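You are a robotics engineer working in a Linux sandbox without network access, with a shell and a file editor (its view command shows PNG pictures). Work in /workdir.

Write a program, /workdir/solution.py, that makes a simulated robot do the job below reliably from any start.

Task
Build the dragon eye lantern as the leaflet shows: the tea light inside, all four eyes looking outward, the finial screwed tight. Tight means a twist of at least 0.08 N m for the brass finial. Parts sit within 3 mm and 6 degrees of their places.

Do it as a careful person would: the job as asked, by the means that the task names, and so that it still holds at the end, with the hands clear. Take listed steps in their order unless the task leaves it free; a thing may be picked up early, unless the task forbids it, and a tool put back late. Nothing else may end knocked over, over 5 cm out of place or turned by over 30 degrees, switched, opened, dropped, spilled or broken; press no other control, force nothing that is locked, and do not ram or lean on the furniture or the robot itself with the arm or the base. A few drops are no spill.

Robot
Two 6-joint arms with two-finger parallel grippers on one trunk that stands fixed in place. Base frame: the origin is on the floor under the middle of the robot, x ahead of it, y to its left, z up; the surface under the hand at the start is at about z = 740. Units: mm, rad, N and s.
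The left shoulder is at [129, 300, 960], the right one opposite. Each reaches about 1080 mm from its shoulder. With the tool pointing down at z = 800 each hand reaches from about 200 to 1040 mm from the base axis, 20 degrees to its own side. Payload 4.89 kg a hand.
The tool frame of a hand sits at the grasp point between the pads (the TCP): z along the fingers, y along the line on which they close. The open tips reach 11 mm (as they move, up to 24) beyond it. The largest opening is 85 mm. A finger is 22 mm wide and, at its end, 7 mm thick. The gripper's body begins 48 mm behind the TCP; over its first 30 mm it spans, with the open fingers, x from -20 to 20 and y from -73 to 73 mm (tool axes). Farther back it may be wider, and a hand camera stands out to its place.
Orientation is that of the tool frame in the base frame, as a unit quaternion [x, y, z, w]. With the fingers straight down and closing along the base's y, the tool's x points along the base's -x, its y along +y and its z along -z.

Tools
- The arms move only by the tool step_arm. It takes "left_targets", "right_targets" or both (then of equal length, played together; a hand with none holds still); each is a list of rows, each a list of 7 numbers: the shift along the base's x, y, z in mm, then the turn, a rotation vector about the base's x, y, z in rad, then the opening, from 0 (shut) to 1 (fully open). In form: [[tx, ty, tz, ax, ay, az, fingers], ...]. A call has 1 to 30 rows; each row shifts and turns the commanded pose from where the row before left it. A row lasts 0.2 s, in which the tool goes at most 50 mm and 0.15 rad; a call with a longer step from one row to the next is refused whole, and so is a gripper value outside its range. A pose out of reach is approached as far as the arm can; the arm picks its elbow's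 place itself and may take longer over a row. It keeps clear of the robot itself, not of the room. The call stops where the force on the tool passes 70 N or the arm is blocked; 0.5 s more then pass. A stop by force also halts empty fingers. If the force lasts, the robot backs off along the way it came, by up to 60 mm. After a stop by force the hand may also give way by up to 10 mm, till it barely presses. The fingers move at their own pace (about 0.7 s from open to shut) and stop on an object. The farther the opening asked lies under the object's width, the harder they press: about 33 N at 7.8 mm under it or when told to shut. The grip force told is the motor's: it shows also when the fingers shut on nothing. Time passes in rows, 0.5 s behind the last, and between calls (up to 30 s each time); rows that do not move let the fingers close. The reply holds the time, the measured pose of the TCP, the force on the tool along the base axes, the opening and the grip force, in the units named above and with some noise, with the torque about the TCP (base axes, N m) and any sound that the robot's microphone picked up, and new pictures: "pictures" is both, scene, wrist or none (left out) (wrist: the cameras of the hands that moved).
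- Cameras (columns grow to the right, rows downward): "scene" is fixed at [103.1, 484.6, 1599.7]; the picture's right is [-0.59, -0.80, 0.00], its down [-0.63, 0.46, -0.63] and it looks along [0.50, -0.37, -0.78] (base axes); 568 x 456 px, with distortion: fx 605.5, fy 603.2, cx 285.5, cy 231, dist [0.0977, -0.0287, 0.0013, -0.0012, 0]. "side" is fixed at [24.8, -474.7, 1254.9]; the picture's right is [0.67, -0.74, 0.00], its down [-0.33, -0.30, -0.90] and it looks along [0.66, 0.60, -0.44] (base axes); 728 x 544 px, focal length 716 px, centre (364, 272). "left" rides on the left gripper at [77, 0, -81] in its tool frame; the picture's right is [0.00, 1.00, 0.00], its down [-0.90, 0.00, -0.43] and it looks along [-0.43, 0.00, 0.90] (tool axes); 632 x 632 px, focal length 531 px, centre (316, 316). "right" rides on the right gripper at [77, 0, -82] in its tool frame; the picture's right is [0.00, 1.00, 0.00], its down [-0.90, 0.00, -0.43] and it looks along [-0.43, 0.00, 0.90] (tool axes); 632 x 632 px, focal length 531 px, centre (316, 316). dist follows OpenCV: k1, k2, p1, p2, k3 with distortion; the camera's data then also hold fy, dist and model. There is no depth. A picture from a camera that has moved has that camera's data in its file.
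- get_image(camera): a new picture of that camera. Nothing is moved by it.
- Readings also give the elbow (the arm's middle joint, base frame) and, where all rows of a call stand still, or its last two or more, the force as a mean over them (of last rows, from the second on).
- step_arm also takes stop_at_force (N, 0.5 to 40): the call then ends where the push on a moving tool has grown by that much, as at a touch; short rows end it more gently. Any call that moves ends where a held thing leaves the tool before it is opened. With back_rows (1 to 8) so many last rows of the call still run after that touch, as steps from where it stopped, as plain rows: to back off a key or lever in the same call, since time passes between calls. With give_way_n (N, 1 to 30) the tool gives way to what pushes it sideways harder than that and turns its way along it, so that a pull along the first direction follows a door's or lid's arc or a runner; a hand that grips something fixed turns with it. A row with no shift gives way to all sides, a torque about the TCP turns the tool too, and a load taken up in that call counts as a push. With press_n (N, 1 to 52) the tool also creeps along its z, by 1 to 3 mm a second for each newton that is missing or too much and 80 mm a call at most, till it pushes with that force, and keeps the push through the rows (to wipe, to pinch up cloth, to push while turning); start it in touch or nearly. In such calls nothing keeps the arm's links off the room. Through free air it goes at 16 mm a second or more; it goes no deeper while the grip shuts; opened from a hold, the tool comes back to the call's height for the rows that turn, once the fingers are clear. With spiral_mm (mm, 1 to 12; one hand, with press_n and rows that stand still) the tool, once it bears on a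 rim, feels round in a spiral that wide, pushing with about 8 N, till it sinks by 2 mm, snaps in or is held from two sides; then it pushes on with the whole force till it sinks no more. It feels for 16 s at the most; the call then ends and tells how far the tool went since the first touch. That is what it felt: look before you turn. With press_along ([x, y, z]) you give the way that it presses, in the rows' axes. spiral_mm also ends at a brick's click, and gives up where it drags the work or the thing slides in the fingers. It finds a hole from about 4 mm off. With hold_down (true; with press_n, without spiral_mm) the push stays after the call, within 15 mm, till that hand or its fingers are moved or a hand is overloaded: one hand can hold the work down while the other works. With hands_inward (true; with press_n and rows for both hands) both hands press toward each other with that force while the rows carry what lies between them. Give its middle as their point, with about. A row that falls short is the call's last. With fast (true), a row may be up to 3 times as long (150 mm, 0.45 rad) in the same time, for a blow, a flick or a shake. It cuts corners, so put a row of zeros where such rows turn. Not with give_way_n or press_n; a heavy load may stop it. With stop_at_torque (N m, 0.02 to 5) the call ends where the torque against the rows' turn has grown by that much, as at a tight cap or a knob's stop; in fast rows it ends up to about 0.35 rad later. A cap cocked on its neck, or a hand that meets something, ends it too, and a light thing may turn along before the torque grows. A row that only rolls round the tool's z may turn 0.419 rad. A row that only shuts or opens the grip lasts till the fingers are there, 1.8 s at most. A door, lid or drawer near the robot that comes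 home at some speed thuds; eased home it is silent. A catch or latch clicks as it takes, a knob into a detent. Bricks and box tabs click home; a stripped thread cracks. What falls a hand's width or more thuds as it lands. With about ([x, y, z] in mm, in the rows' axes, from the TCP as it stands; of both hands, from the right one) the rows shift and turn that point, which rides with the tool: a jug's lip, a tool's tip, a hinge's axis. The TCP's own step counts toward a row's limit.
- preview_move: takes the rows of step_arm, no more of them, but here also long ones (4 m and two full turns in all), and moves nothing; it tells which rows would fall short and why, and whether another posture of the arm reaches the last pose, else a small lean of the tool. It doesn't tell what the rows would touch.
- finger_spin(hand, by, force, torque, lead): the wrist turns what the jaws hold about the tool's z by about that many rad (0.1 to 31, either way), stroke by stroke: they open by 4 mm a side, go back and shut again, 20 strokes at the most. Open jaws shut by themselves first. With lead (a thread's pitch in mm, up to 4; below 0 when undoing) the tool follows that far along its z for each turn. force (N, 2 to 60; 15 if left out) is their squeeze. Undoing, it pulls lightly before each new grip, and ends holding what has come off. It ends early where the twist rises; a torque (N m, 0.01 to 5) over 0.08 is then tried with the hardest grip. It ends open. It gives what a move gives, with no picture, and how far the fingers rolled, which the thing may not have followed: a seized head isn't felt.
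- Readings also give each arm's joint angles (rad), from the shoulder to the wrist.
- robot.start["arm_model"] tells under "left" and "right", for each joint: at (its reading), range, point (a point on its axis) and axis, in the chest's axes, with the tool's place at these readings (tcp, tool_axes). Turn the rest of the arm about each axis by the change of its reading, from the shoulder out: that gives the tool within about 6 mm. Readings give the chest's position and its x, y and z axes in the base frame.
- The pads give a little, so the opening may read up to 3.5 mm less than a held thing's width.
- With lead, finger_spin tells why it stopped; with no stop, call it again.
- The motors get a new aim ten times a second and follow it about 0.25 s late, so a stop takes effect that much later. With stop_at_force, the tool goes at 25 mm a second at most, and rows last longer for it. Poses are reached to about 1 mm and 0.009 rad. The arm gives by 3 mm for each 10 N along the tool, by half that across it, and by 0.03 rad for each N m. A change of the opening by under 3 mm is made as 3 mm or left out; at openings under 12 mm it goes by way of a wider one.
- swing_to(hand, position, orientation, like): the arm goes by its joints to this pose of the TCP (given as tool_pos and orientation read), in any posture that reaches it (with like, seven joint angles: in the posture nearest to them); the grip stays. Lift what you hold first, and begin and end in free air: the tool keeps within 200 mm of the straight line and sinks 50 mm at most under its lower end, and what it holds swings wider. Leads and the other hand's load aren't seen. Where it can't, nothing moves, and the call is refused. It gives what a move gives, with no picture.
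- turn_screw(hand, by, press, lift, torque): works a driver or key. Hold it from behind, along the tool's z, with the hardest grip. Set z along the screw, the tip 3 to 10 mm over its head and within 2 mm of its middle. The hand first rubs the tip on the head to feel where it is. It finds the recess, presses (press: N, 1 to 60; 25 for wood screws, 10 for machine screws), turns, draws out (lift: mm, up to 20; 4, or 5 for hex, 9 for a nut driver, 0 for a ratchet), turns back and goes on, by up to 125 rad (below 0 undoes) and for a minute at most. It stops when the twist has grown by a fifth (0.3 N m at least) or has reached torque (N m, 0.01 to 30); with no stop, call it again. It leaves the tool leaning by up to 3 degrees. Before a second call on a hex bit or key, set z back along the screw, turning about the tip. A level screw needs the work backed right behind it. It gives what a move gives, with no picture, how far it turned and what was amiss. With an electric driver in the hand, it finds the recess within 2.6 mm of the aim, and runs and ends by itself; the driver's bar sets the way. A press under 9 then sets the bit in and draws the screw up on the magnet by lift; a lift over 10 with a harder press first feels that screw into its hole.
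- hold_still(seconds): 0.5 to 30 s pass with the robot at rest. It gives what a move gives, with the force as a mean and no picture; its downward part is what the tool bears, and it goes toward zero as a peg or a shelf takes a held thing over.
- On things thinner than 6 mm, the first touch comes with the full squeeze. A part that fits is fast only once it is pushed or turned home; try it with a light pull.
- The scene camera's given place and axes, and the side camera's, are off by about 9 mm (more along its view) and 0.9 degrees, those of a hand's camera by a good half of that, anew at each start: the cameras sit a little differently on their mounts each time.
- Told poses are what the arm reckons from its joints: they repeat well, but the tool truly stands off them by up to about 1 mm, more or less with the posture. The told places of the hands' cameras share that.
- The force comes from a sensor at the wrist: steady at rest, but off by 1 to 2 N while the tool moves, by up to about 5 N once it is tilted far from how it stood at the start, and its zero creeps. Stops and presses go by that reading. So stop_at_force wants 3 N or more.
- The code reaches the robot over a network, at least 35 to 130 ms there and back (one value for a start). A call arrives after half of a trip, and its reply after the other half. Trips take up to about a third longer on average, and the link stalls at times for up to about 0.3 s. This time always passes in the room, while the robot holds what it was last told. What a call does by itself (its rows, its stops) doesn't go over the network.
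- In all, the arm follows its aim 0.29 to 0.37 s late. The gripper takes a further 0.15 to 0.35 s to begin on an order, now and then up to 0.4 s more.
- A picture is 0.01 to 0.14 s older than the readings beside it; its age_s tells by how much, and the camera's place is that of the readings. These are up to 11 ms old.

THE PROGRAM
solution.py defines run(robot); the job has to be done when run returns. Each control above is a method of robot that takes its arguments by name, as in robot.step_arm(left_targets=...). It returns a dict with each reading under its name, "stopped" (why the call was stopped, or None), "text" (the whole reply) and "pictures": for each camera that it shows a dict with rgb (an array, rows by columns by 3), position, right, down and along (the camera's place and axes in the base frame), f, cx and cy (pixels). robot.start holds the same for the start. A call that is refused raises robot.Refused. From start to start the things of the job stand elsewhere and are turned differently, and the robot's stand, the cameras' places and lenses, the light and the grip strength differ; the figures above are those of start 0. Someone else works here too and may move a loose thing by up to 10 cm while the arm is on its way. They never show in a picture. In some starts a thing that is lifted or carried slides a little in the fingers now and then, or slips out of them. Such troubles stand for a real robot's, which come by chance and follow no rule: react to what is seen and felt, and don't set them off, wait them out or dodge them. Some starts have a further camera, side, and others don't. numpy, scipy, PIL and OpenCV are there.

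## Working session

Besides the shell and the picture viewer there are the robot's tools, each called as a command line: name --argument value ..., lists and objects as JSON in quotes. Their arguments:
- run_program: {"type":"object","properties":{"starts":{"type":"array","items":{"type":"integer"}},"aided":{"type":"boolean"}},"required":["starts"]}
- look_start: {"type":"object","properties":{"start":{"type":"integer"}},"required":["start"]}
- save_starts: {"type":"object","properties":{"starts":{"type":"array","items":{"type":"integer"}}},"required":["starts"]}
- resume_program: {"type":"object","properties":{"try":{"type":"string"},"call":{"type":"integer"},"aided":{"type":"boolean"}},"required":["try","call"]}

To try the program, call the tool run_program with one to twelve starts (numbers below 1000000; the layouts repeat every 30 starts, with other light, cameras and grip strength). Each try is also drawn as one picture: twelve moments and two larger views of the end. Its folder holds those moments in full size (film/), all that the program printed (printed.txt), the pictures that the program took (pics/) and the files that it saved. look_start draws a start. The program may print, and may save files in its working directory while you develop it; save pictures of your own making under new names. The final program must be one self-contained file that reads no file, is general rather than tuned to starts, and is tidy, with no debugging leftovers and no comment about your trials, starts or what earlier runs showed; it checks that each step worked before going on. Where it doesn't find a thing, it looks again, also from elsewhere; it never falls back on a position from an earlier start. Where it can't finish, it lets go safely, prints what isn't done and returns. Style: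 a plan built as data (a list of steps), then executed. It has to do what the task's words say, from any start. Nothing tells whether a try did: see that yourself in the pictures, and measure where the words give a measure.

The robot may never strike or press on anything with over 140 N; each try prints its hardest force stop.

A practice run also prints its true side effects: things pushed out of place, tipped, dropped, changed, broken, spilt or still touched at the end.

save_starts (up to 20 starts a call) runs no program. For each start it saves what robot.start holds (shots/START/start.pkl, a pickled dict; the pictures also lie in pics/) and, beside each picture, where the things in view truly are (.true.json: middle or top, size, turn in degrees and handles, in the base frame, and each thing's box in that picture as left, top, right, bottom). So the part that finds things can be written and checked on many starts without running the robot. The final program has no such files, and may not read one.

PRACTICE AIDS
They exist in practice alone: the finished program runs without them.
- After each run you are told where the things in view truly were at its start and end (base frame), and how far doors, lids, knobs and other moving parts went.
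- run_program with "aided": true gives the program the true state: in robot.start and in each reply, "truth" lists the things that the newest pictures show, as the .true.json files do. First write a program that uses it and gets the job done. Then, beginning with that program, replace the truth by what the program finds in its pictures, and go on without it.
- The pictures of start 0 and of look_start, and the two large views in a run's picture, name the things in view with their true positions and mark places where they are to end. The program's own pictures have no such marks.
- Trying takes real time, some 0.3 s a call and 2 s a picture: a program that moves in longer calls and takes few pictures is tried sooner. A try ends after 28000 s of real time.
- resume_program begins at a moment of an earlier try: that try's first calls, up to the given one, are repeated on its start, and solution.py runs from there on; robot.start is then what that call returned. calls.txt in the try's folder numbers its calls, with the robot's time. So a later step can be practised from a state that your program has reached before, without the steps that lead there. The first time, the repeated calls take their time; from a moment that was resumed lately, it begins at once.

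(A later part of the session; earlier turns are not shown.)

run_program --starts '[1,2,3,4,5,6,7,8,9,10,11,12]' --aided true

```text
start 1: the program crashed; ended at 0 s after 1 calls; force stops 0; side effects: none; picture: runs/008_start1/film.png
truly, at the start (base frame, mm): lantern base middle [580.0, 144.0, 754.0], turned -27.0 degrees; electric tea light middle [509.0, -61.0, 761.0], turned 27.0 degrees; grooved post middle [586.0, -13.0, 802.0], turned -85.0 degrees; eye pane middle [514.0, 324.0, 793.0], turned -87.0 degrees; grooved post middle [633.0, -9.0, 802.0], turned -85.0 degrees; eye pane middle [563.0, 326.0, 793.0], turned -87.0 degrees; grooved post middle [681.0, -5.0, 802.0], turned -85.0 degrees; eye pane middle [613.0, 329.0, 793.0], turned -87.0 degrees; grooved post middle [729.0, 0.0, 802.0], turned -85.0 degrees; eye pane middle [663.0, 331.0, 793.0], turned -87.0 degrees; lantern roof middle [603.0, -173.0, 772.0], turned -95.0 degrees; brass finial middle [719.0, 139.0, 755.0], turned -41.0 degrees; pane holder middle [594.0, 328.0, 753.0], turned -87.0 degrees; post holder middle [657.0, -7.0, 753.0], turned -85.0 degrees; nylon bush middle [578.0, -356.0, 761.0], turned -90.0 degrees
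truly, at the end (base frame, mm): lantern base middle [580.0, 144.0, 754.0], turned -27.0 degrees; electric tea light middle [509.0, -61.0, 761.0], turned 27.0 degrees; grooved post middle [586.0, -13.0, 802.0], turned -85.0 degrees; eye pane middle [514.0, 324.0, 793.0], turned -87.0 degrees; grooved post middle [633.0, -9.0, 802.0], turned -85.0 degrees; eye pane middle [563.0, 326.0, 793.0], turned -87.0 degrees; grooved post middle [681.0, -5.0, 802.0], turned -85.0 degrees; eye pane middle [613.0, 329.0, 793.0], turned -87.0 degrees; grooved post middle [729.0, 0.0, 802.0], turned -85.0 degrees; eye pane middle [663.0, 331.0, 793.0], turned -87.0 degrees; lantern roof middle [603.0, -173.0, 772.0], turned -95.0 degrees; brass finial middle [719.0, 139.0, 755.0], turned -41.0 degrees; pane holder middle [594.0, 328.0, 753.0], turned -87.0 degrees; post holder middle [657.0, -7.0, 753.0], turned -85.0 degrees; nylon bush middle [578.0, -356.0, 761.0], turned -90.0 degrees
Traceback (most recent call last):
  File "solution.py", line 564, in run
    print('right',R.move(pointing_down((350,-480,1100),0)))
                  ~~~~~~^^^^^^^^^^^^^^^^^^^^^^^^^^^^^^^^^^
  File "solution.py", line 519, in move
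    stopped = self.play(self.steps_through(targets, pace) + [STILL])
  File "solution.py", line 506, in play
    stopped = self.read(self.robot.step_arm(**{self.side + "_targets": rows}, **options))["stopped"]
                        ~~~~~~~~~~~~~~~~~~~^^^^^^^^^^^^^^^^^^^^^^^^^^^^^^^^^^^^^^^^^^^^^
Refused: 1.0035294117647058 is not a number from 0 to 1

start 2: the program crashed; ended at 0 s after 1 calls; force stops 0; side effects: none; picture: runs/008_start2/film.png
truly, at the start (base frame, mm): lantern base middle [643.0, 141.0, 754.0], turned 105.0 degrees; electric tea light middle [463.0, 102.0, 761.0], turned -141.0 degrees; grooved post middle [471.0, 5.0, 802.0], turned -88.0 degrees; eye pane middle [465.0, 335.0, 793.0], turned -97.0 degrees; grooved post middle [519.0, 6.0, 802.0], turned -88.0 degrees; eye pane middle [514.0, 329.0, 793.0], turned -97.0 degrees; grooved post middle [567.0, 8.0, 802.0], turned -88.0 degrees; eye pane middle [564.0, 323.0, 793.0], turned -97.0 degrees; grooved post middle [615.0, 10.0, 802.0], turned -88.0 degrees; eye pane middle [613.0, 316.0, 793.0], turned -97.0 degrees; lantern roof middle [550.0, -172.0, 772.0], turned -84.0 degrees; brass finial middle [749.0, 293.0, 755.0], turned 67.0 degrees; pane holder middle [545.0, 325.0, 753.0], turned -97.0 degrees; post holder middle [543.0, 7.0, 753.0], turned -88.0 degrees; leaflet middle [936.0, 34.0, 873.0], turned -81.0 degrees; spacer pillar middle [580.0, -365.0, 776.0], turned -90.0 degrees
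truly, at the end (base frame, mm): lantern base middle [643.0, 141.0, 754.0], turned 105.0 degrees; electric tea light middle [463.0, 102.0, 761.0], turned -141.0 degrees; grooved post middle [471.0, 5.0, 802.0], turned -88.0 degrees; eye pane middle [465.0, 335.0, 793.0], turned -97.0 degrees; grooved post middle [519.0, 6.0, 802.0], turned -88.0 degrees; eye pane middle [514.0, 329.0, 793.0], turned -97.0 degrees; grooved post middle [567.0, 8.0, 802.0], turned -88.0 degrees; eye pane middle [564.0, 323.0, 793.0], turned -97.0 degrees; grooved post middle [615.0, 10.0, 802.0], turned -88.0 degrees; eye pane middle [613.0, 316.0, 793.0], turned -97.0 degrees; lantern roof middle [550.0, -172.0, 772.0], turned -84.0 degrees; brass finial middle [749.0, 293.0, 755.0], turned 67.0 degrees; pane holder middle [545.0, 325.0, 753.0], turned -97.0 degrees; post holder middle [543.0, 7.0, 753.0], turned -88.0 degrees; leaflet middle [936.0, 34.0, 873.0], turned -81.0 degrees; spacer pillar middle [580.0, -365.0, 776.0], turned -90.0 degrees
Traceback (most recent call last):
  File "solution.py", line 564, in run
    print('right',R.move(pointing_down((350,-480,1100),0)))
                  ~~~~~~^^^^^^^^^^^^^^^^^^^^^^^^^^^^^^^^^^
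  File "solution.py", line 519, in move
    stopped = self.play(self.steps_through(targets, pace) + [STILL])
  File "solution.py", line 506, in play
    stopped = self.read(self.robot.step_arm(**{self.side + "_targets": rows}, **options))["stopped"]
                        ~~~~~~~~~~~~~~~~~~~^^^^^^^^^^^^^^^^^^^^^^^^^^^^^^^^^^^^^^^^^^^^^
Refused: 1.0035294117647058 is not a number from 0 to 1

start 3: the program crashed; ended at 0 s after 1 calls; force stops 0; side effects: none; picture: runs/008_start3/film.png
truly, at the start (base frame, mm): lantern base middle [595.0, 206.0, 754.0], turned 68.0 degrees; electric tea light middle [774.0, 55.0, 761.0], turned 93.0 degrees; grooved post middle [548.0, 10.0, 802.0], turned -86.0 degrees; eye pane middle [541.0, 363.0, 793.0], turned -93.0 degrees; grooved post middle [596.0, 13.0, 802.0], turned -86.0 degrees; eye pane middle [591.0, 360.0, 793.0], turned -93.0 degrees; grooved post middle [644.0, 16.0, 802.0], turned -86.0 degrees; eye pane middle [641.0, 357.0, 793.0], turned -93.0 degrees; grooved post middle [692.0, 19.0, 802.0], turned -86.0 degrees; eye pane middle [691.0, 355.0, 793.0], turned -93.0 degrees; lantern roof middle [609.0, -147.0, 772.0], turned -155.0 degrees; brass finial middle [684.0, 476.0, 755.0], turned 95.0 degrees; post holder middle [620.0, 14.0, 753.0], turned -86.0 degrees; pane holder middle [621.0, 359.0, 753.0], turned -93.0 degrees
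truly, at the end (base frame, mm): lantern base middle [595.0, 206.0, 754.0], turned 68.0 degrees; electric tea light middle [774.0, 55.0, 761.0], turned 93.0 degrees; grooved post middle [548.0, 10.0, 802.0], turned -86.0 degrees; eye pane middle [541.0, 363.0, 793.0], turned -93.0 degrees; grooved post middle [596.0, 13.0, 802.0], turned -86.0 degrees; eye pane middle [591.0, 360.0, 793.0], turned -93.0 degrees; grooved post middle [644.0, 16.0, 802.0], turned -86.0 degrees; eye pane middle [641.0, 357.0, 793.0], turned -93.0 degrees; grooved post middle [692.0, 19.0, 802.0], turned -86.0 degrees; eye pane middle [691.0, 355.0, 793.0], turned -93.0 degrees; lantern roof middle [609.0, -147.0, 772.0], turned -155.0 degrees; brass finial middle [684.0, 476.0, 755.0], turned 95.0 degrees; pane holder middle [621.0, 359.0, 753.0], turned -93.0 degrees; post holder middle [620.0, 14.0, 753.0], turned -86.0 degrees
Traceback (most recent call last):
  File "solution.py", line 564, in run
    print('right',R.move(pointing_down((350,-480,1100),0)))
                  ~~~~~~^^^^^^^^^^^^^^^^^^^^^^^^^^^^^^^^^^
  File "solution.py", line 519, in move
    stopped = self.play(self.steps_through(targets, pace) + [STILL])
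  File "solution.py", line 506, in play
    stopped = self.read(self.robot.step_arm(**{self.side + "_targets": rows}, **options))["stopped"]
                        ~~~~~~~~~~~~~~~~~~~^^^^^^^^^^^^^^^^^^^^^^^^^^^^^^^^^^^^^^^^^^^^^
Refused: 1.0011764705882353 is not a number from 0 to 1

start 4: the program crashed; ended at 0 s after 1 calls; force stops 0; side effects: none; picture: runs/008_start4/film.png
truly, at the start (base frame, mm): lantern base middle [545.0, 150.0, 754.0], turned 172.0 degrees; electric tea light middle [525.0, -131.0, 761.0], turned 26.0 degrees; grooved post middle [465.0, 3.0, 802.0], turned -82.0 degrees; eye pane middle [442.0, 315.0, 793.0], turned -87.0 degrees; grooved post middle [513.0, 10.0, 802.0], turned -82.0 degrees; eye pane middle [492.0, 318.0, 793.0], turned -87.0 degrees; grooved post middle [560.0, 17.0, 802.0], turned -82.0 degrees; eye pane middle [542.0, 321.0, 793.0], turned -87.0 degrees; grooved post middle [608.0, 24.0, 802.0], turned -82.0 degrees; eye pane middle [591.0, 324.0, 793.0], turned -87.0 degrees; lantern roof middle [660.0, -142.0, 772.0], turned -36.0 degrees; brass finial middle [480.0, 469.0, 755.0], turned -161.0 degrees; post holder middle [536.0, 13.0, 753.0], turned -82.0 degrees; pane holder middle [522.0, 320.0, 753.0], turned -87.0 degrees; spacer pillar middle [530.0, -315.0, 776.0], turned -90.0 degrees; puppet eyeball middle [607.0, -330.0, 767.0], turned -90.0 degrees
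truly, at the end (base frame, mm): lantern base middle [545.0, 150.0, 754.0], turned 172.0 degrees; electric tea light middle [525.0, -131.0, 761.0], turned 26.0 degrees; grooved post middle [465.0, 3.0, 802.0], turned -82.0 degrees; eye pane middle [442.0, 315.0, 793.0], turned -87.0 degrees; grooved post middle [513.0, 10.0, 802.0], turned -82.0 degrees; eye pane middle [492.0, 318.0, 793.0], turned -87.0 degrees; grooved post middle [560.0, 17.0, 802.0], turned -82.0 degrees; eye pane middle [542.0, 321.0, 793.0], turned -87.0 degrees; grooved post middle [608.0, 24.0, 802.0], turned -82.0 degrees; eye pane middle [591.0, 324.0, 793.0], turned -87.0 degrees; lantern roof middle [660.0, -142.0, 772.0], turned -36.0 degrees; brass finial middle [480.0, 469.0, 755.0], turned -161.0 degrees; post holder middle [536.0, 13.0, 753.0], turned -82.0 degrees; pane holder middle [522.0, 320.0, 753.0], turned -87.0 degrees; spacer pillar middle [530.0, -315.0, 776.0], turned -90.0 degrees; puppet eyeball middle [607.0, -330.0, 767.0], turned -90.0 degrees
Traceback (most recent call last):
  File "solution.py", line 564, in run
    print('right',R.move(pointing_down((350,-480,1100),0)))
                  ~~~~~~^^^^^^^^^^^^^^^^^^^^^^^^^^^^^^^^^^
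  File "solution.py", line 519, in move
    stopped = self.play(self.steps_through(targets, pace) + [STILL])
  File "solution.py", line 506, in play
    stopped = self.read(self.robot.step_arm(**{self.side + "_targets": rows}, **options))["stopped"]
                        ~~~~~~~~~~~~~~~~~~~^^^^^^^^^^^^^^^^^^^^^^^^^^^^^^^^^^^^^^^^^^^^^
Refused: 1.0023529411764707 is not a number from 0 to 1

start 5: the program crashed; ended at 0 s after 1 calls; force stops 0; side effects: none; picture: runs/008_start5/film.png
truly, at the start (base frame, mm): lantern base middle [532.0, 196.0, 754.0], turned -173.0 degrees; electric tea light middle [681.0, 69.0, 761.0], turned 97.0 degrees; grooved post middle [461.0, 5.0, 802.0], turned -79.0 degrees; eye pane middle [495.0, 437.0, 793.0], turned -114.0 degrees; grooved post middle [508.0, 14.0, 802.0], turned -79.0 degrees; eye pane middle [540.0, 417.0, 793.0], turned -114.0 degrees; grooved post middle [555.0, 23.0, 802.0], turned -79.0 degrees; eye pane middle [586.0, 396.0, 793.0], turned -114.0 degrees; grooved post middle [602.0, 32.0, 802.0], turned -79.0 degrees; eye pane middle [632.0, 376.0, 793.0], turned -114.0 degrees; lantern roof middle [649.0, -165.0, 772.0], turned 68.0 degrees; brass finial middle [429.0, 199.0, 755.0], turned 0.0 degrees; pane holder middle [568.0, 404.0, 753.0], turned -114.0 degrees; post holder middle [531.0, 19.0, 753.0], turned -79.0 degrees; spacer pillar middle [530.0, -315.0, 776.0], turned -90.0 degrees; leaflet middle [877.0, 149.0, 873.0], turned -85.0 degrees
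truly, at the end (base frame, mm): lantern base middle [532.0, 196.0, 754.0], turned -173.0 degrees; electric tea light middle [681.0, 69.0, 761.0], turned 97.0 degrees; grooved post middle [461.0, 5.0, 802.0], turned -79.0 degrees; eye pane middle [495.0, 437.0, 793.0], turned -114.0 degrees; grooved post middle [508.0, 14.0, 802.0], turned -79.0 degrees; eye pane middle [540.0, 417.0, 793.0], turned -114.0 degrees; grooved post middle [555.0, 23.0, 802.0], turned -79.0 degrees; eye pane middle [586.0, 396.0, 793.0], turned -114.0 degrees; grooved post middle [602.0, 32.0, 802.0], turned -79.0 degrees; eye pane middle [632.0, 376.0, 793.0], turned -114.0 degrees; lantern roof middle [649.0, -165.0, 772.0], turned 68.0 degrees; brass finial middle [429.0, 199.0, 755.0], turned 0.0 degrees; pane holder middle [568.0, 404.0, 753.0], turned -114.0 degrees; post holder middle [531.0, 19.0, 753.0], turned -79.0 degrees; spacer pillar middle [530.0, -315.0, 776.0], turned -90.0 degrees; leaflet middle [877.0, 149.0, 873.0], turned -85.0 degrees
Traceback (most recent call last):
  File "solution.py", line 564, in run
    print('right',R.move(pointing_down((350,-480,1100),0)))
                  ~~~~~~^^^^^^^^^^^^^^^^^^^^^^^^^^^^^^^^^^
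  File "solution.py", line 519, in move
    stopped = self.play(self.steps_through(targets, pace) + [STILL])
  File "solution.py", line 506, in play
    stopped = self.read(self.robot.step_arm(**{self.side + "_targets": rows}, **options))["stopped"]
                        ~~~~~~~~~~~~~~~~~~~^^^^^^^^^^^^^^^^^^^^^^^^^^^^^^^^^^^^^^^^^^^^^
Refused: 1.0023529411764707 is not a number from 0 to 1

start 6: the program crashed; ended at 0 s after 1 calls; force stops 0; side effects: none; picture: runs/008_start6/film.png
truly, at the start (base frame, mm): lantern base middle [554.0, 111.0, 754.0], turned 159.0 degrees; electric tea light middle [482.0, -194.0, 761.0], turned -114.0 degrees; grooved post middle [511.0, -45.0, 802.0], turned -85.0 degrees; eye pane middle [500.0, 279.0, 793.0], turned -67.0 degrees; grooved post middle [559.0, -41.0, 802.0], turned -85.0 degrees; eye pane middle [546.0, 299.0, 793.0], turned -67.0 degrees; grooved post middle [607.0, -36.0, 802.0], turned -85.0 degrees; eye pane middle [591.0, 319.0, 793.0], turned -67.0 degrees; grooved post middle [655.0, -32.0, 802.0], turned -85.0 degrees; eye pane middle [637.0, 339.0, 793.0], turned -67.0 degrees; lantern roof middle [621.0, -169.0, 772.0], turned 176.0 degrees; brass finial middle [498.0, 436.0, 755.0], turned 103.0 degrees; post holder middle [583.0, -38.0, 753.0], turned -85.0 degrees; leaflet middle [826.0, 90.0, 873.0], turned -95.0 degrees; pane holder middle [574.0, 311.0, 753.0], turned -67.0 degrees; spacer pillar middle [580.0, -365.0, 776.0], turned -90.0 degrees
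truly, at the end (base frame, mm): lantern base middle [554.0, 111.0, 754.0], turned 159.0 degrees; electric tea light middle [482.0, -194.0, 761.0], turned -114.0 degrees; grooved post middle [511.0, -45.0, 802.0], turned -85.0 degrees; eye pane middle [500.0, 279.0, 793.0], turned -67.0 degrees; grooved post middle [559.0, -41.0, 802.0], turned -85.0 degrees; eye pane middle [546.0, 299.0, 793.0], turned -67.0 degrees; grooved post middle [607.0, -36.0, 802.0], turned -85.0 degrees; eye pane middle [591.0, 319.0, 793.0], turned -67.0 degrees; grooved post middle [655.0, -32.0, 802.0], turned -85.0 degrees; eye pane middle [637.0, 339.0, 793.0], turned -67.0 degrees; lantern roof middle [621.0, -169.0, 772.0], turned 176.0 degrees; brass finial middle [498.0, 436.0, 755.0], turned 103.0 degrees; post holder middle [583.0, -38.0, 753.0], turned -85.0 degrees; leaflet middle [826.0, 90.0, 873.0], turned -95.0 degrees; pane holder middle [574.0, 311.0, 753.0], turned -67.0 degrees; spacer pillar middle [580.0, -365.0, 776.0], turned -90.0 degrees
Traceback (most recent call last):
  File "solution.py", line 564, in run
    print('right',R.move(pointing_down((350,-480,1100),0)))
                  ~~~~~~^^^^^^^^^^^^^^^^^^^^^^^^^^^^^^^^^^
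  File "solution.py", line 519, in move
    stopped = self.play(self.steps_through(targets, pace) + [STILL])
  File "solution.py", line 506, in play
    stopped = self.read(self.robot.step_arm(**{self.side + "_targets": rows}, **options))["stopped"]
                        ~~~~~~~~~~~~~~~~~~~^^^^^^^^^^^^^^^^^^^^^^^^^^^^^^^^^^^^^^^^^^^^^
Refused: 1.0035294117647058 is not a number from 0 to 1

start 7: the program crashed; ended at 0 s after 1 calls; force stops 0; side effects: none; picture: runs/008_start7/film.png
truly, at the start (base frame, mm): lantern base middle [650.0, 119.0, 754.0], turned -122.0 degrees; electric tea light middle [698.0, -86.0, 761.0], turned 126.0 degrees; grooved post middle [481.0, -31.0, 802.0], turned -95.0 degrees; eye pane middle [556.0, 321.0, 793.0], turned -78.0 degrees; grooved post middle [529.0, -35.0, 802.0], turned -95.0 degrees; eye pane middle [605.0, 331.0, 793.0], turned -78.0 degrees; grooved post middle [576.0, -39.0, 802.0], turned -95.0 degrees; eye pane middle [654.0, 342.0, 793.0], turned -78.0 degrees; grooved post middle [624.0, -43.0, 802.0], turned -95.0 degrees; eye pane middle [703.0, 352.0, 793.0], turned -78.0 degrees; lantern roof middle [638.0, -234.0, 772.0], turned -152.0 degrees; brass finial middle [504.0, 157.0, 755.0], turned -80.0 degrees; pane holder middle [635.0, 338.0, 753.0], turned -78.0 degrees; post holder middle [552.0, -37.0, 753.0], turned -95.0 degrees; spacer pillar middle [530.0, -365.0, 776.0], turned -90.0 degrees; nylon bush middle [478.0, -356.0, 761.0], turned -90.0 degrees
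truly, at the end (base frame, mm): lantern base middle [650.0, 119.0, 754.0], turned -122.0 degrees; electric tea light middle [698.0, -86.0, 761.0], turned 126.0 degrees; grooved post middle [481.0, -31.0, 802.0], turned -95.0 degrees; eye pane middle [556.0, 321.0, 793.0], turned -78.0 degrees; grooved post middle [529.0, -35.0, 802.0], turned -95.0 degrees; eye pane middle [605.0, 331.0, 793.0], turned -78.0 degrees; grooved post middle [576.0, -39.0, 802.0], turned -95.0 degrees; eye pane middle [654.0, 342.0, 793.0], turned -78.0 degrees; grooved post middle [624.0, -43.0, 802.0], turned -95.0 degrees; eye pane middle [703.0, 352.0, 793.0], turned -78.0 degrees; lantern roof middle [638.0, -234.0, 772.0], turned -152.0 degrees; brass finial middle [504.0, 157.0, 755.0], turned -80.0 degrees; pane holder middle [635.0, 338.0, 753.0], turned -78.0 degrees; post holder middle [552.0, -37.0, 753.0], turned -95.0 degrees; spacer pillar middle [530.0, -365.0, 776.0], turned -90.0 degrees; nylon bush middle [478.0, -356.0, 761.0], turned -90.0 degrees
Traceback (most recent call last):
  File "solution.py", line 564, in run
    print('right',R.move(pointing_down((350,-480,1100),0)))
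                  ~~~~~~^^^^^^^^^^^^^^^^^^^^^^^^^^^^^^^^^^
  File "solution.py", line 519, in move
    stopped = self.play(self.steps_through(targets, pace) + [STILL])
  File "solution.py", line 506, in play
    stopped = self.read(self.robot.step_arm(**{self.side + "_targets": rows}, **options))["stopped"]
                        ~~~~~~~~~~~~~~~~~~~^^^^^^^^^^^^^^^^^^^^^^^^^^^^^^^^^^^^^^^^^^^^^
Refused: 1.0035294117647058 is not a number from 0 to 1

start 8: the program crashed; ended at 0 s after 1 calls; force stops 0; side effects: none; picture: runs/008_start8/film.png
truly, at the start (base frame, mm): lantern base middle [680.0, 147.0, 754.0], turned -73.0 degrees; electric tea light middle [518.0, 54.0, 761.0], turned -107.0 degrees; grooved post middle [589.0, 25.0, 802.0], turned -89.0 degrees; eye pane middle [502.0, 393.0, 793.0], turned -90.0 degrees; grooved post middle [637.0, 25.0, 802.0], turned -89.0 degrees; eye pane middle [552.0, 394.0, 793.0], turned -90.0 degrees; grooved post middle [685.0, 25.0, 802.0], turned -89.0 degrees; eye pane middle [602.0, 394.0, 793.0], turned -90.0 degrees; grooved post middle [733.0, 26.0, 802.0], turned -89.0 degrees; eye pane middle [652.0, 394.0, 793.0], turned -90.0 degrees; lantern roof middle [667.0, -139.0, 772.0], turned 180.0 degrees; brass finial middle [816.0, 274.0, 755.0], turned 110.0 degrees; post holder middle [661.0, 25.0, 753.0], turned -89.0 degrees; pane holder middle [583.0, 394.0, 753.0], turned -90.0 degrees; spacer pillar middle [630.0, -315.0, 776.0], turned -90.0 degrees; nylon bush middle [578.0, -306.0, 761.0], turned -90.0 degrees
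truly, at the end (base frame, mm): lantern base middle [680.0, 147.0, 754.0], turned -73.0 degrees; electric tea light middle [518.0, 54.0, 761.0], turned -107.0 degrees; grooved post middle [589.0, 25.0, 802.0], turned -89.0 degrees; eye pane middle [502.0, 393.0, 793.0], turned -90.0 degrees; grooved post middle [637.0, 25.0, 802.0], turned -89.0 degrees; eye pane middle [552.0, 394.0, 793.0], turned -90.0 degrees; grooved post middle [685.0, 25.0, 802.0], turned -89.0 degrees; eye pane middle [602.0, 394.0, 793.0], turned -90.0 degrees; grooved post middle [733.0, 26.0, 802.0], turned -89.0 degrees; eye pane middle [652.0, 394.0, 793.0], turned -90.0 degrees; lantern roof middle [667.0, -139.0, 772.0], turned 180.0 degrees; brass finial middle [816.0, 274.0, 755.0], turned 110.0 degrees; post holder middle [661.0, 25.0, 753.0], turned -89.0 degrees; pane holder middle [583.0, 394.0, 753.0], turned -90.0 degrees; spacer pillar middle [630.0, -315.0, 776.0], turned -90.0 degrees; nylon bush middle [578.0, -306.0, 761.0], turned -90.0 degrees
Traceback (most recent call last):
  File "solution.py", line 564, in run
    print('right',R.move(pointing_down((350,-480,1100),0)))
                  ~~~~~~^^^^^^^^^^^^^^^^^^^^^^^^^^^^^^^^^^
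  File "solution.py", line 519, in move
    stopped = self.play(self.steps_through(targets, pace) + [STILL])
  File "solution.py", line 506, in play
    stopped = self.read(self.robot.step_arm(**{self.side + "_targets": rows}, **options))["stopped"]
                        ~~~~~~~~~~~~~~~~~~~^^^^^^^^^^^^^^^^^^^^^^^^^^^^^^^^^^^^^^^^^^^^^
Refused: 1.0011764705882353 is not a number from 0 to 1

start 9: the program crashed; ended at 0 s after 1 calls; force stops 0; side effects: none; picture: runs/008_start9/film.png
truly, at the start (base frame, mm): lantern base middle [481.0, 170.0, 754.0], turned -66.0 degrees; electric tea light middle [452.0, 0.0, 761.0], turned -98.0 degrees; grooved post middle [528.0, 18.0, 802.0], turned -91.0 degrees; eye pane middle [503.0, 422.0, 793.0], turned -110.0 degrees; grooved post middle [576.0, 18.0, 802.0], turned -91.0 degrees; eye pane middle [550.0, 404.0, 793.0], turned -110.0 degrees; grooved post middle [624.0, 17.0, 802.0], turned -91.0 degrees; eye pane middle [596.0, 387.0, 793.0], turned -110.0 degrees; grooved post middle [672.0, 17.0, 802.0], turned -91.0 degrees; eye pane middle [643.0, 369.0, 793.0], turned -110.0 degrees; lantern roof middle [708.0, -144.0, 772.0], turned -33.0 degrees; brass finial middle [638.0, 255.0, 755.0], turned -45.0 degrees; post holder middle [600.0, 18.0, 753.0], turned -91.0 degrees; pane holder middle [578.0, 394.0, 753.0], turned -110.0 degrees; spacer pillar middle [530.0, -315.0, 776.0], turned -90.0 degrees; nylon bush middle [478.0, -306.0, 761.0], turned -90.0 degrees
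truly, at the end (base frame, mm): lantern base middle [481.0, 170.0, 754.0], turned -66.0 degrees; electric tea light middle [452.0, 0.0, 761.0], turned -98.0 degrees; grooved post middle [528.0, 18.0, 802.0], turned -91.0 degrees; eye pane middle [503.0, 422.0, 793.0], turned -110.0 degrees; grooved post middle [576.0, 18.0, 802.0], turned -91.0 degrees; eye pane middle [550.0, 404.0, 793.0], turned -110.0 degrees; grooved post middle [624.0, 17.0, 802.0], turned -91.0 degrees; eye pane middle [596.0, 387.0, 793.0], turned -110.0 degrees; grooved post middle [672.0, 17.0, 802.0], turned -91.0 degrees; eye pane middle [643.0, 369.0, 793.0], turned -110.0 degrees; lantern roof middle [708.0, -144.0, 772.0], turned -33.0 degrees; brass finial middle [638.0, 255.0, 755.0], turned -45.0 degrees; post holder middle [600.0, 18.0, 753.0], turned -91.0 degrees; pane holder middle [578.0, 394.0, 753.0], turned -110.0 degrees; spacer pillar middle [530.0, -315.0, 776.0], turned -90.0 degrees; nylon bush middle [478.0, -306.0, 761.0], turned -90.0 degrees
Traceback (most recent call last):
  File "solution.py", line 564, in run
    print('right',R.move(pointing_down((350,-480,1100),0)))
                  ~~~~~~^^^^^^^^^^^^^^^^^^^^^^^^^^^^^^^^^^
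  File "solution.py", line 519, in move
    stopped = self.play(self.steps_through(targets, pace) + [STILL])
  File "solution.py", line 506, in play
    stopped = self.read(self.robot.step_arm(**{self.side + "_targets": rows}, **options))["stopped"]
                        ~~~~~~~~~~~~~~~~~~~^^^^^^^^^^^^^^^^^^^^^^^^^^^^^^^^^^^^^^^^^^^^^
Refused: 1.0011764705882353 is not a number from 0 to 1

start 10: the program crashed; ended at 0 s after 1 calls; force stops 0; side effects: none; picture: runs/008_start10/film.png
truly, at the start (base frame, mm): lantern base middle [613.0, 219.0, 754.0], turned -54.0 degrees; electric tea light middle [441.0, 83.0, 761.0], turned -114.0 degrees; grooved post middle [508.0, 86.0, 802.0], turned -93.0 degrees; eye pane middle [422.0, 400.0, 793.0], turned -82.0 degrees; grooved post middle [555.0, 84.0, 802.0], turned -93.0 degrees; eye pane middle [471.0, 407.0, 793.0], turned -82.0 degrees; grooved post middle [603.0, 82.0, 802.0], turned -93.0 degrees; eye pane middle [521.0, 414.0, 793.0], turned -82.0 degrees; grooved post middle [651.0, 79.0, 802.0], turned -93.0 degrees; eye pane middle [570.0, 421.0, 793.0], turned -82.0 degrees; lantern roof middle [588.0, -46.0, 772.0], turned 28.0 degrees; brass finial middle [460.0, 505.0, 755.0], turned -91.0 degrees; pane holder middle [502.0, 411.0, 753.0], turned -82.0 degrees; post holder middle [579.0, 83.0, 753.0], turned -93.0 degrees; leaflet middle [842.0, 116.0, 873.0], turned -81.0 degrees; spacer pillar middle [530.0, -265.0, 776.0], turned -90.0 degrees
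truly, at the end (base frame, mm): lantern base middle [613.0, 219.0, 754.0], turned -54.0 degrees; electric tea light middle [441.0, 83.0, 761.0], turned -114.0 degrees; grooved post middle [508.0, 86.0, 802.0], turned -93.0 degrees; eye pane middle [422.0, 400.0, 793.0], turned -82.0 degrees; grooved post middle [555.0, 84.0, 802.0], turned -93.0 degrees; eye pane middle [471.0, 407.0, 793.0], turned -82.0 degrees; grooved post middle [603.0, 82.0, 802.0], turned -93.0 degrees; eye pane middle [521.0, 414.0, 793.0], turned -82.0 degrees; grooved post middle [651.0, 79.0, 802.0], turned -93.0 degrees; eye pane middle [570.0, 421.0, 793.0], turned -82.0 degrees; lantern roof middle [588.0, -46.0, 772.0], turned 28.0 degrees; brass finial middle [460.0, 505.0, 755.0], turned -91.0 degrees; pane holder middle [502.0, 411.0, 753.0], turned -82.0 degrees; post holder middle [579.0, 83.0, 753.0], turned -93.0 degrees; leaflet middle [842.0, 116.0, 873.0], turned -81.0 degrees; spacer pillar middle [530.0, -265.0, 776.0], turned -90.0 degrees
Traceback (most recent call last):
  File "solution.py", line 564, in run
    print('right',R.move(pointing_down((350,-480,1100),0)))
                  ~~~~~~^^^^^^^^^^^^^^^^^^^^^^^^^^^^^^^^^^
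  File "solution.py", line 519, in move
    stopped = self.play(self.steps_through(targets, pace) + [STILL])
  File "solution.py", line 506, in play
    stopped = self.read(self.robot.step_arm(**{self.side + "_targets": rows}, **options))["stopped"]
                        ~~~~~~~~~~~~~~~~~~~^^^^^^^^^^^^^^^^^^^^^^^^^^^^^^^^^^^^^^^^^^^^^
Refused: 1.0011764705882353 is not a number from 0 to 1

start 11: the program crashed; ended at 0 s after 1 calls; force stops 0; side effects: none; picture: runs/008_start11/film.png
truly, at the start (base frame, mm): lantern base middle [648.0, 247.0, 754.0], turned 131.0 degrees; electric tea light middle [518.0, -122.0, 761.0], turned -38.0 degrees; grooved post middle [581.0, 53.0, 802.0], turned -104.0 degrees; eye pane middle [481.0, 428.0, 793.0], turned -85.0 degrees; grooved post middle [627.0, 42.0, 802.0], turned -104.0 degrees; eye pane middle [531.0, 432.0, 793.0], turned -85.0 degrees; grooved post middle [674.0, 30.0, 802.0], turned -104.0 degrees; eye pane middle [581.0, 436.0, 793.0], turned -85.0 degrees; grooved post middle [721.0, 19.0, 802.0], turned -104.0 degrees; eye pane middle [631.0, 440.0, 793.0], turned -85.0 degrees; lantern roof middle [629.0, -102.0, 772.0], turned -80.0 degrees; brass finial middle [801.0, 197.0, 755.0], turned -110.0 degrees; post holder middle [651.0, 36.0, 753.0], turned -104.0 degrees; spacer pillar middle [630.0, -265.0, 776.0], turned -90.0 degrees; nylon bush middle [578.0, -256.0, 761.0], turned -90.0 degrees; pane holder middle [561.0, 434.0, 753.0], turned -85.0 degrees
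truly, at the end (base frame, mm): lantern base middle [648.0, 247.0, 754.0], turned 131.0 degrees; electric tea light middle [518.0, -122.0, 761.0], turned -38.0 degrees; grooved post middle [581.0, 53.0, 802.0], turned -104.0 degrees; eye pane middle [481.0, 428.0, 793.0], turned -85.0 degrees; grooved post middle [627.0, 42.0, 802.0], turned -104.0 degrees; eye pane middle [531.0, 432.0, 793.0], turned -85.0 degrees; grooved post middle [674.0, 30.0, 802.0], turned -104.0 degrees; eye pane middle [581.0, 436.0, 793.0], turned -85.0 degrees; grooved post middle [721.0, 19.0, 802.0], turned -104.0 degrees; eye pane middle [631.0, 440.0, 793.0], turned -85.0 degrees; lantern roof middle [629.0, -102.0, 772.0], turned -80.0 degrees; brass finial middle [801.0, 197.0, 755.0], turned -110.0 degrees; post holder middle [651.0, 36.0, 753.0], turned -104.0 degrees; spacer pillar middle [630.0, -265.0, 776.0], turned -90.0 degrees; nylon bush middle [578.0, -256.0, 761.0], turned -90.0 degrees; pane holder middle [561.0, 434.0, 753.0], turned -85.0 degrees
Traceback (most recent call last):
  File "solution.py", line 564, in run
    print('right',R.move(pointing_down((350,-480,1100),0)))
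                  ~~~~~~^^^^^^^^^^^^^^^^^^^^^^^^^^^^^^^^^^
  File "solution.py", line 519, in move
    stopped = self.play(self.steps_through(targets, pace) + [STILL])
  File "solution.py", line 506, in play
    stopped = self.read(self.robot.step_arm(**{self.side + "_targets": rows}, **options))["stopped"]
                        ~~~~~~~~~~~~~~~~~~~^^^^^^^^^^^^^^^^^^^^^^^^^^^^^^^^^^^^^^^^^^^^^
Refused: 1.0023529411764707 is not a number from 0 to 1

start 12: the program crashed; ended at 0 s after 1 calls; force stops 0; side effects: none; picture: runs/008_start12/film.png
truly, at the start (base frame, mm): lantern base middle [677.0, 143.0, 754.0], turned -2.0 degrees; electric tea light middle [584.0, -55.0, 761.0], turned 14.0 degrees; grooved post middle [667.0, 27.0, 802.0], turned -121.0 degrees; eye pane middle [611.0, 306.0, 793.0], turned -83.0 degrees; grooved post middle [708.0, 2.0, 802.0], turned -121.0 degrees; eye pane middle [661.0, 312.0, 793.0], turned -83.0 degrees; grooved post middle [749.0, -23.0, 802.0], turned -121.0 degrees; eye pane middle [710.0, 318.0, 793.0], turned -83.0 degrees; grooved post middle [790.0, -48.0, 802.0], turned -121.0 degrees; eye pane middle [760.0, 324.0, 793.0], turned -83.0 degrees; lantern roof middle [784.0, -192.0, 772.0], turned 161.0 degrees; brass finial middle [831.0, 339.0, 755.0], turned 158.0 degrees; post holder middle [729.0, -11.0, 753.0], turned -121.0 degrees; pane holder middle [691.0, 315.0, 753.0], turned -83.0 degrees
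truly, at the end (base frame, mm): lantern base middle [677.0, 143.0, 754.0], turned -2.0 degrees; electric tea light middle [584.0, -55.0, 761.0], turned 14.0 degrees; grooved post middle [667.0, 27.0, 802.0], turned -121.0 degrees; eye pane middle [611.0, 306.0, 793.0], turned -83.0 degrees; grooved post middle [708.0, 2.0, 802.0], turned -121.0 degrees; eye pane middle [661.0, 312.0, 793.0], turned -83.0 degrees; grooved post middle [749.0, -23.0, 802.0], turned -121.0 degrees; eye pane middle [710.0, 318.0, 793.0], turned -83.0 degrees; grooved post middle [790.0, -48.0, 802.0], turned -121.0 degrees; eye pane middle [760.0, 324.0, 793.0], turned -83.0 degrees; lantern roof middle [784.0, -192.0, 772.0], turned 161.0 degrees; brass finial middle [831.0, 339.0, 755.0], turned 158.0 degrees; post holder middle [729.0, -11.0, 753.0], turned -121.0 degrees; pane holder middle [691.0, 315.0, 753.0], turned -83.0 degrees
Traceback (most recent call last):
  File "solution.py", line 564, in run
    print('right',R.move(pointing_down((350,-480,1100),0)))
                  ~~~~~~^^^^^^^^^^^^^^^^^^^^^^^^^^^^^^^^^^
  File "solution.py", line 519, in move
    stopped = self.play(self.steps_through(targets, pace) + [STILL])
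  File "solution.py", line 506, in play
    stopped = self.read(self.robot.step_arm(**{self.side + "_targets": rows}, **options))["stopped"]
                        ~~~~~~~~~~~~~~~~~~~^^^^^^^^^^^^^^^^^^^^^^^^^^^^^^^^^^^^^^^^^^^^^
Refused: 1.0011764705882353 is not a number from 0 to 1
```

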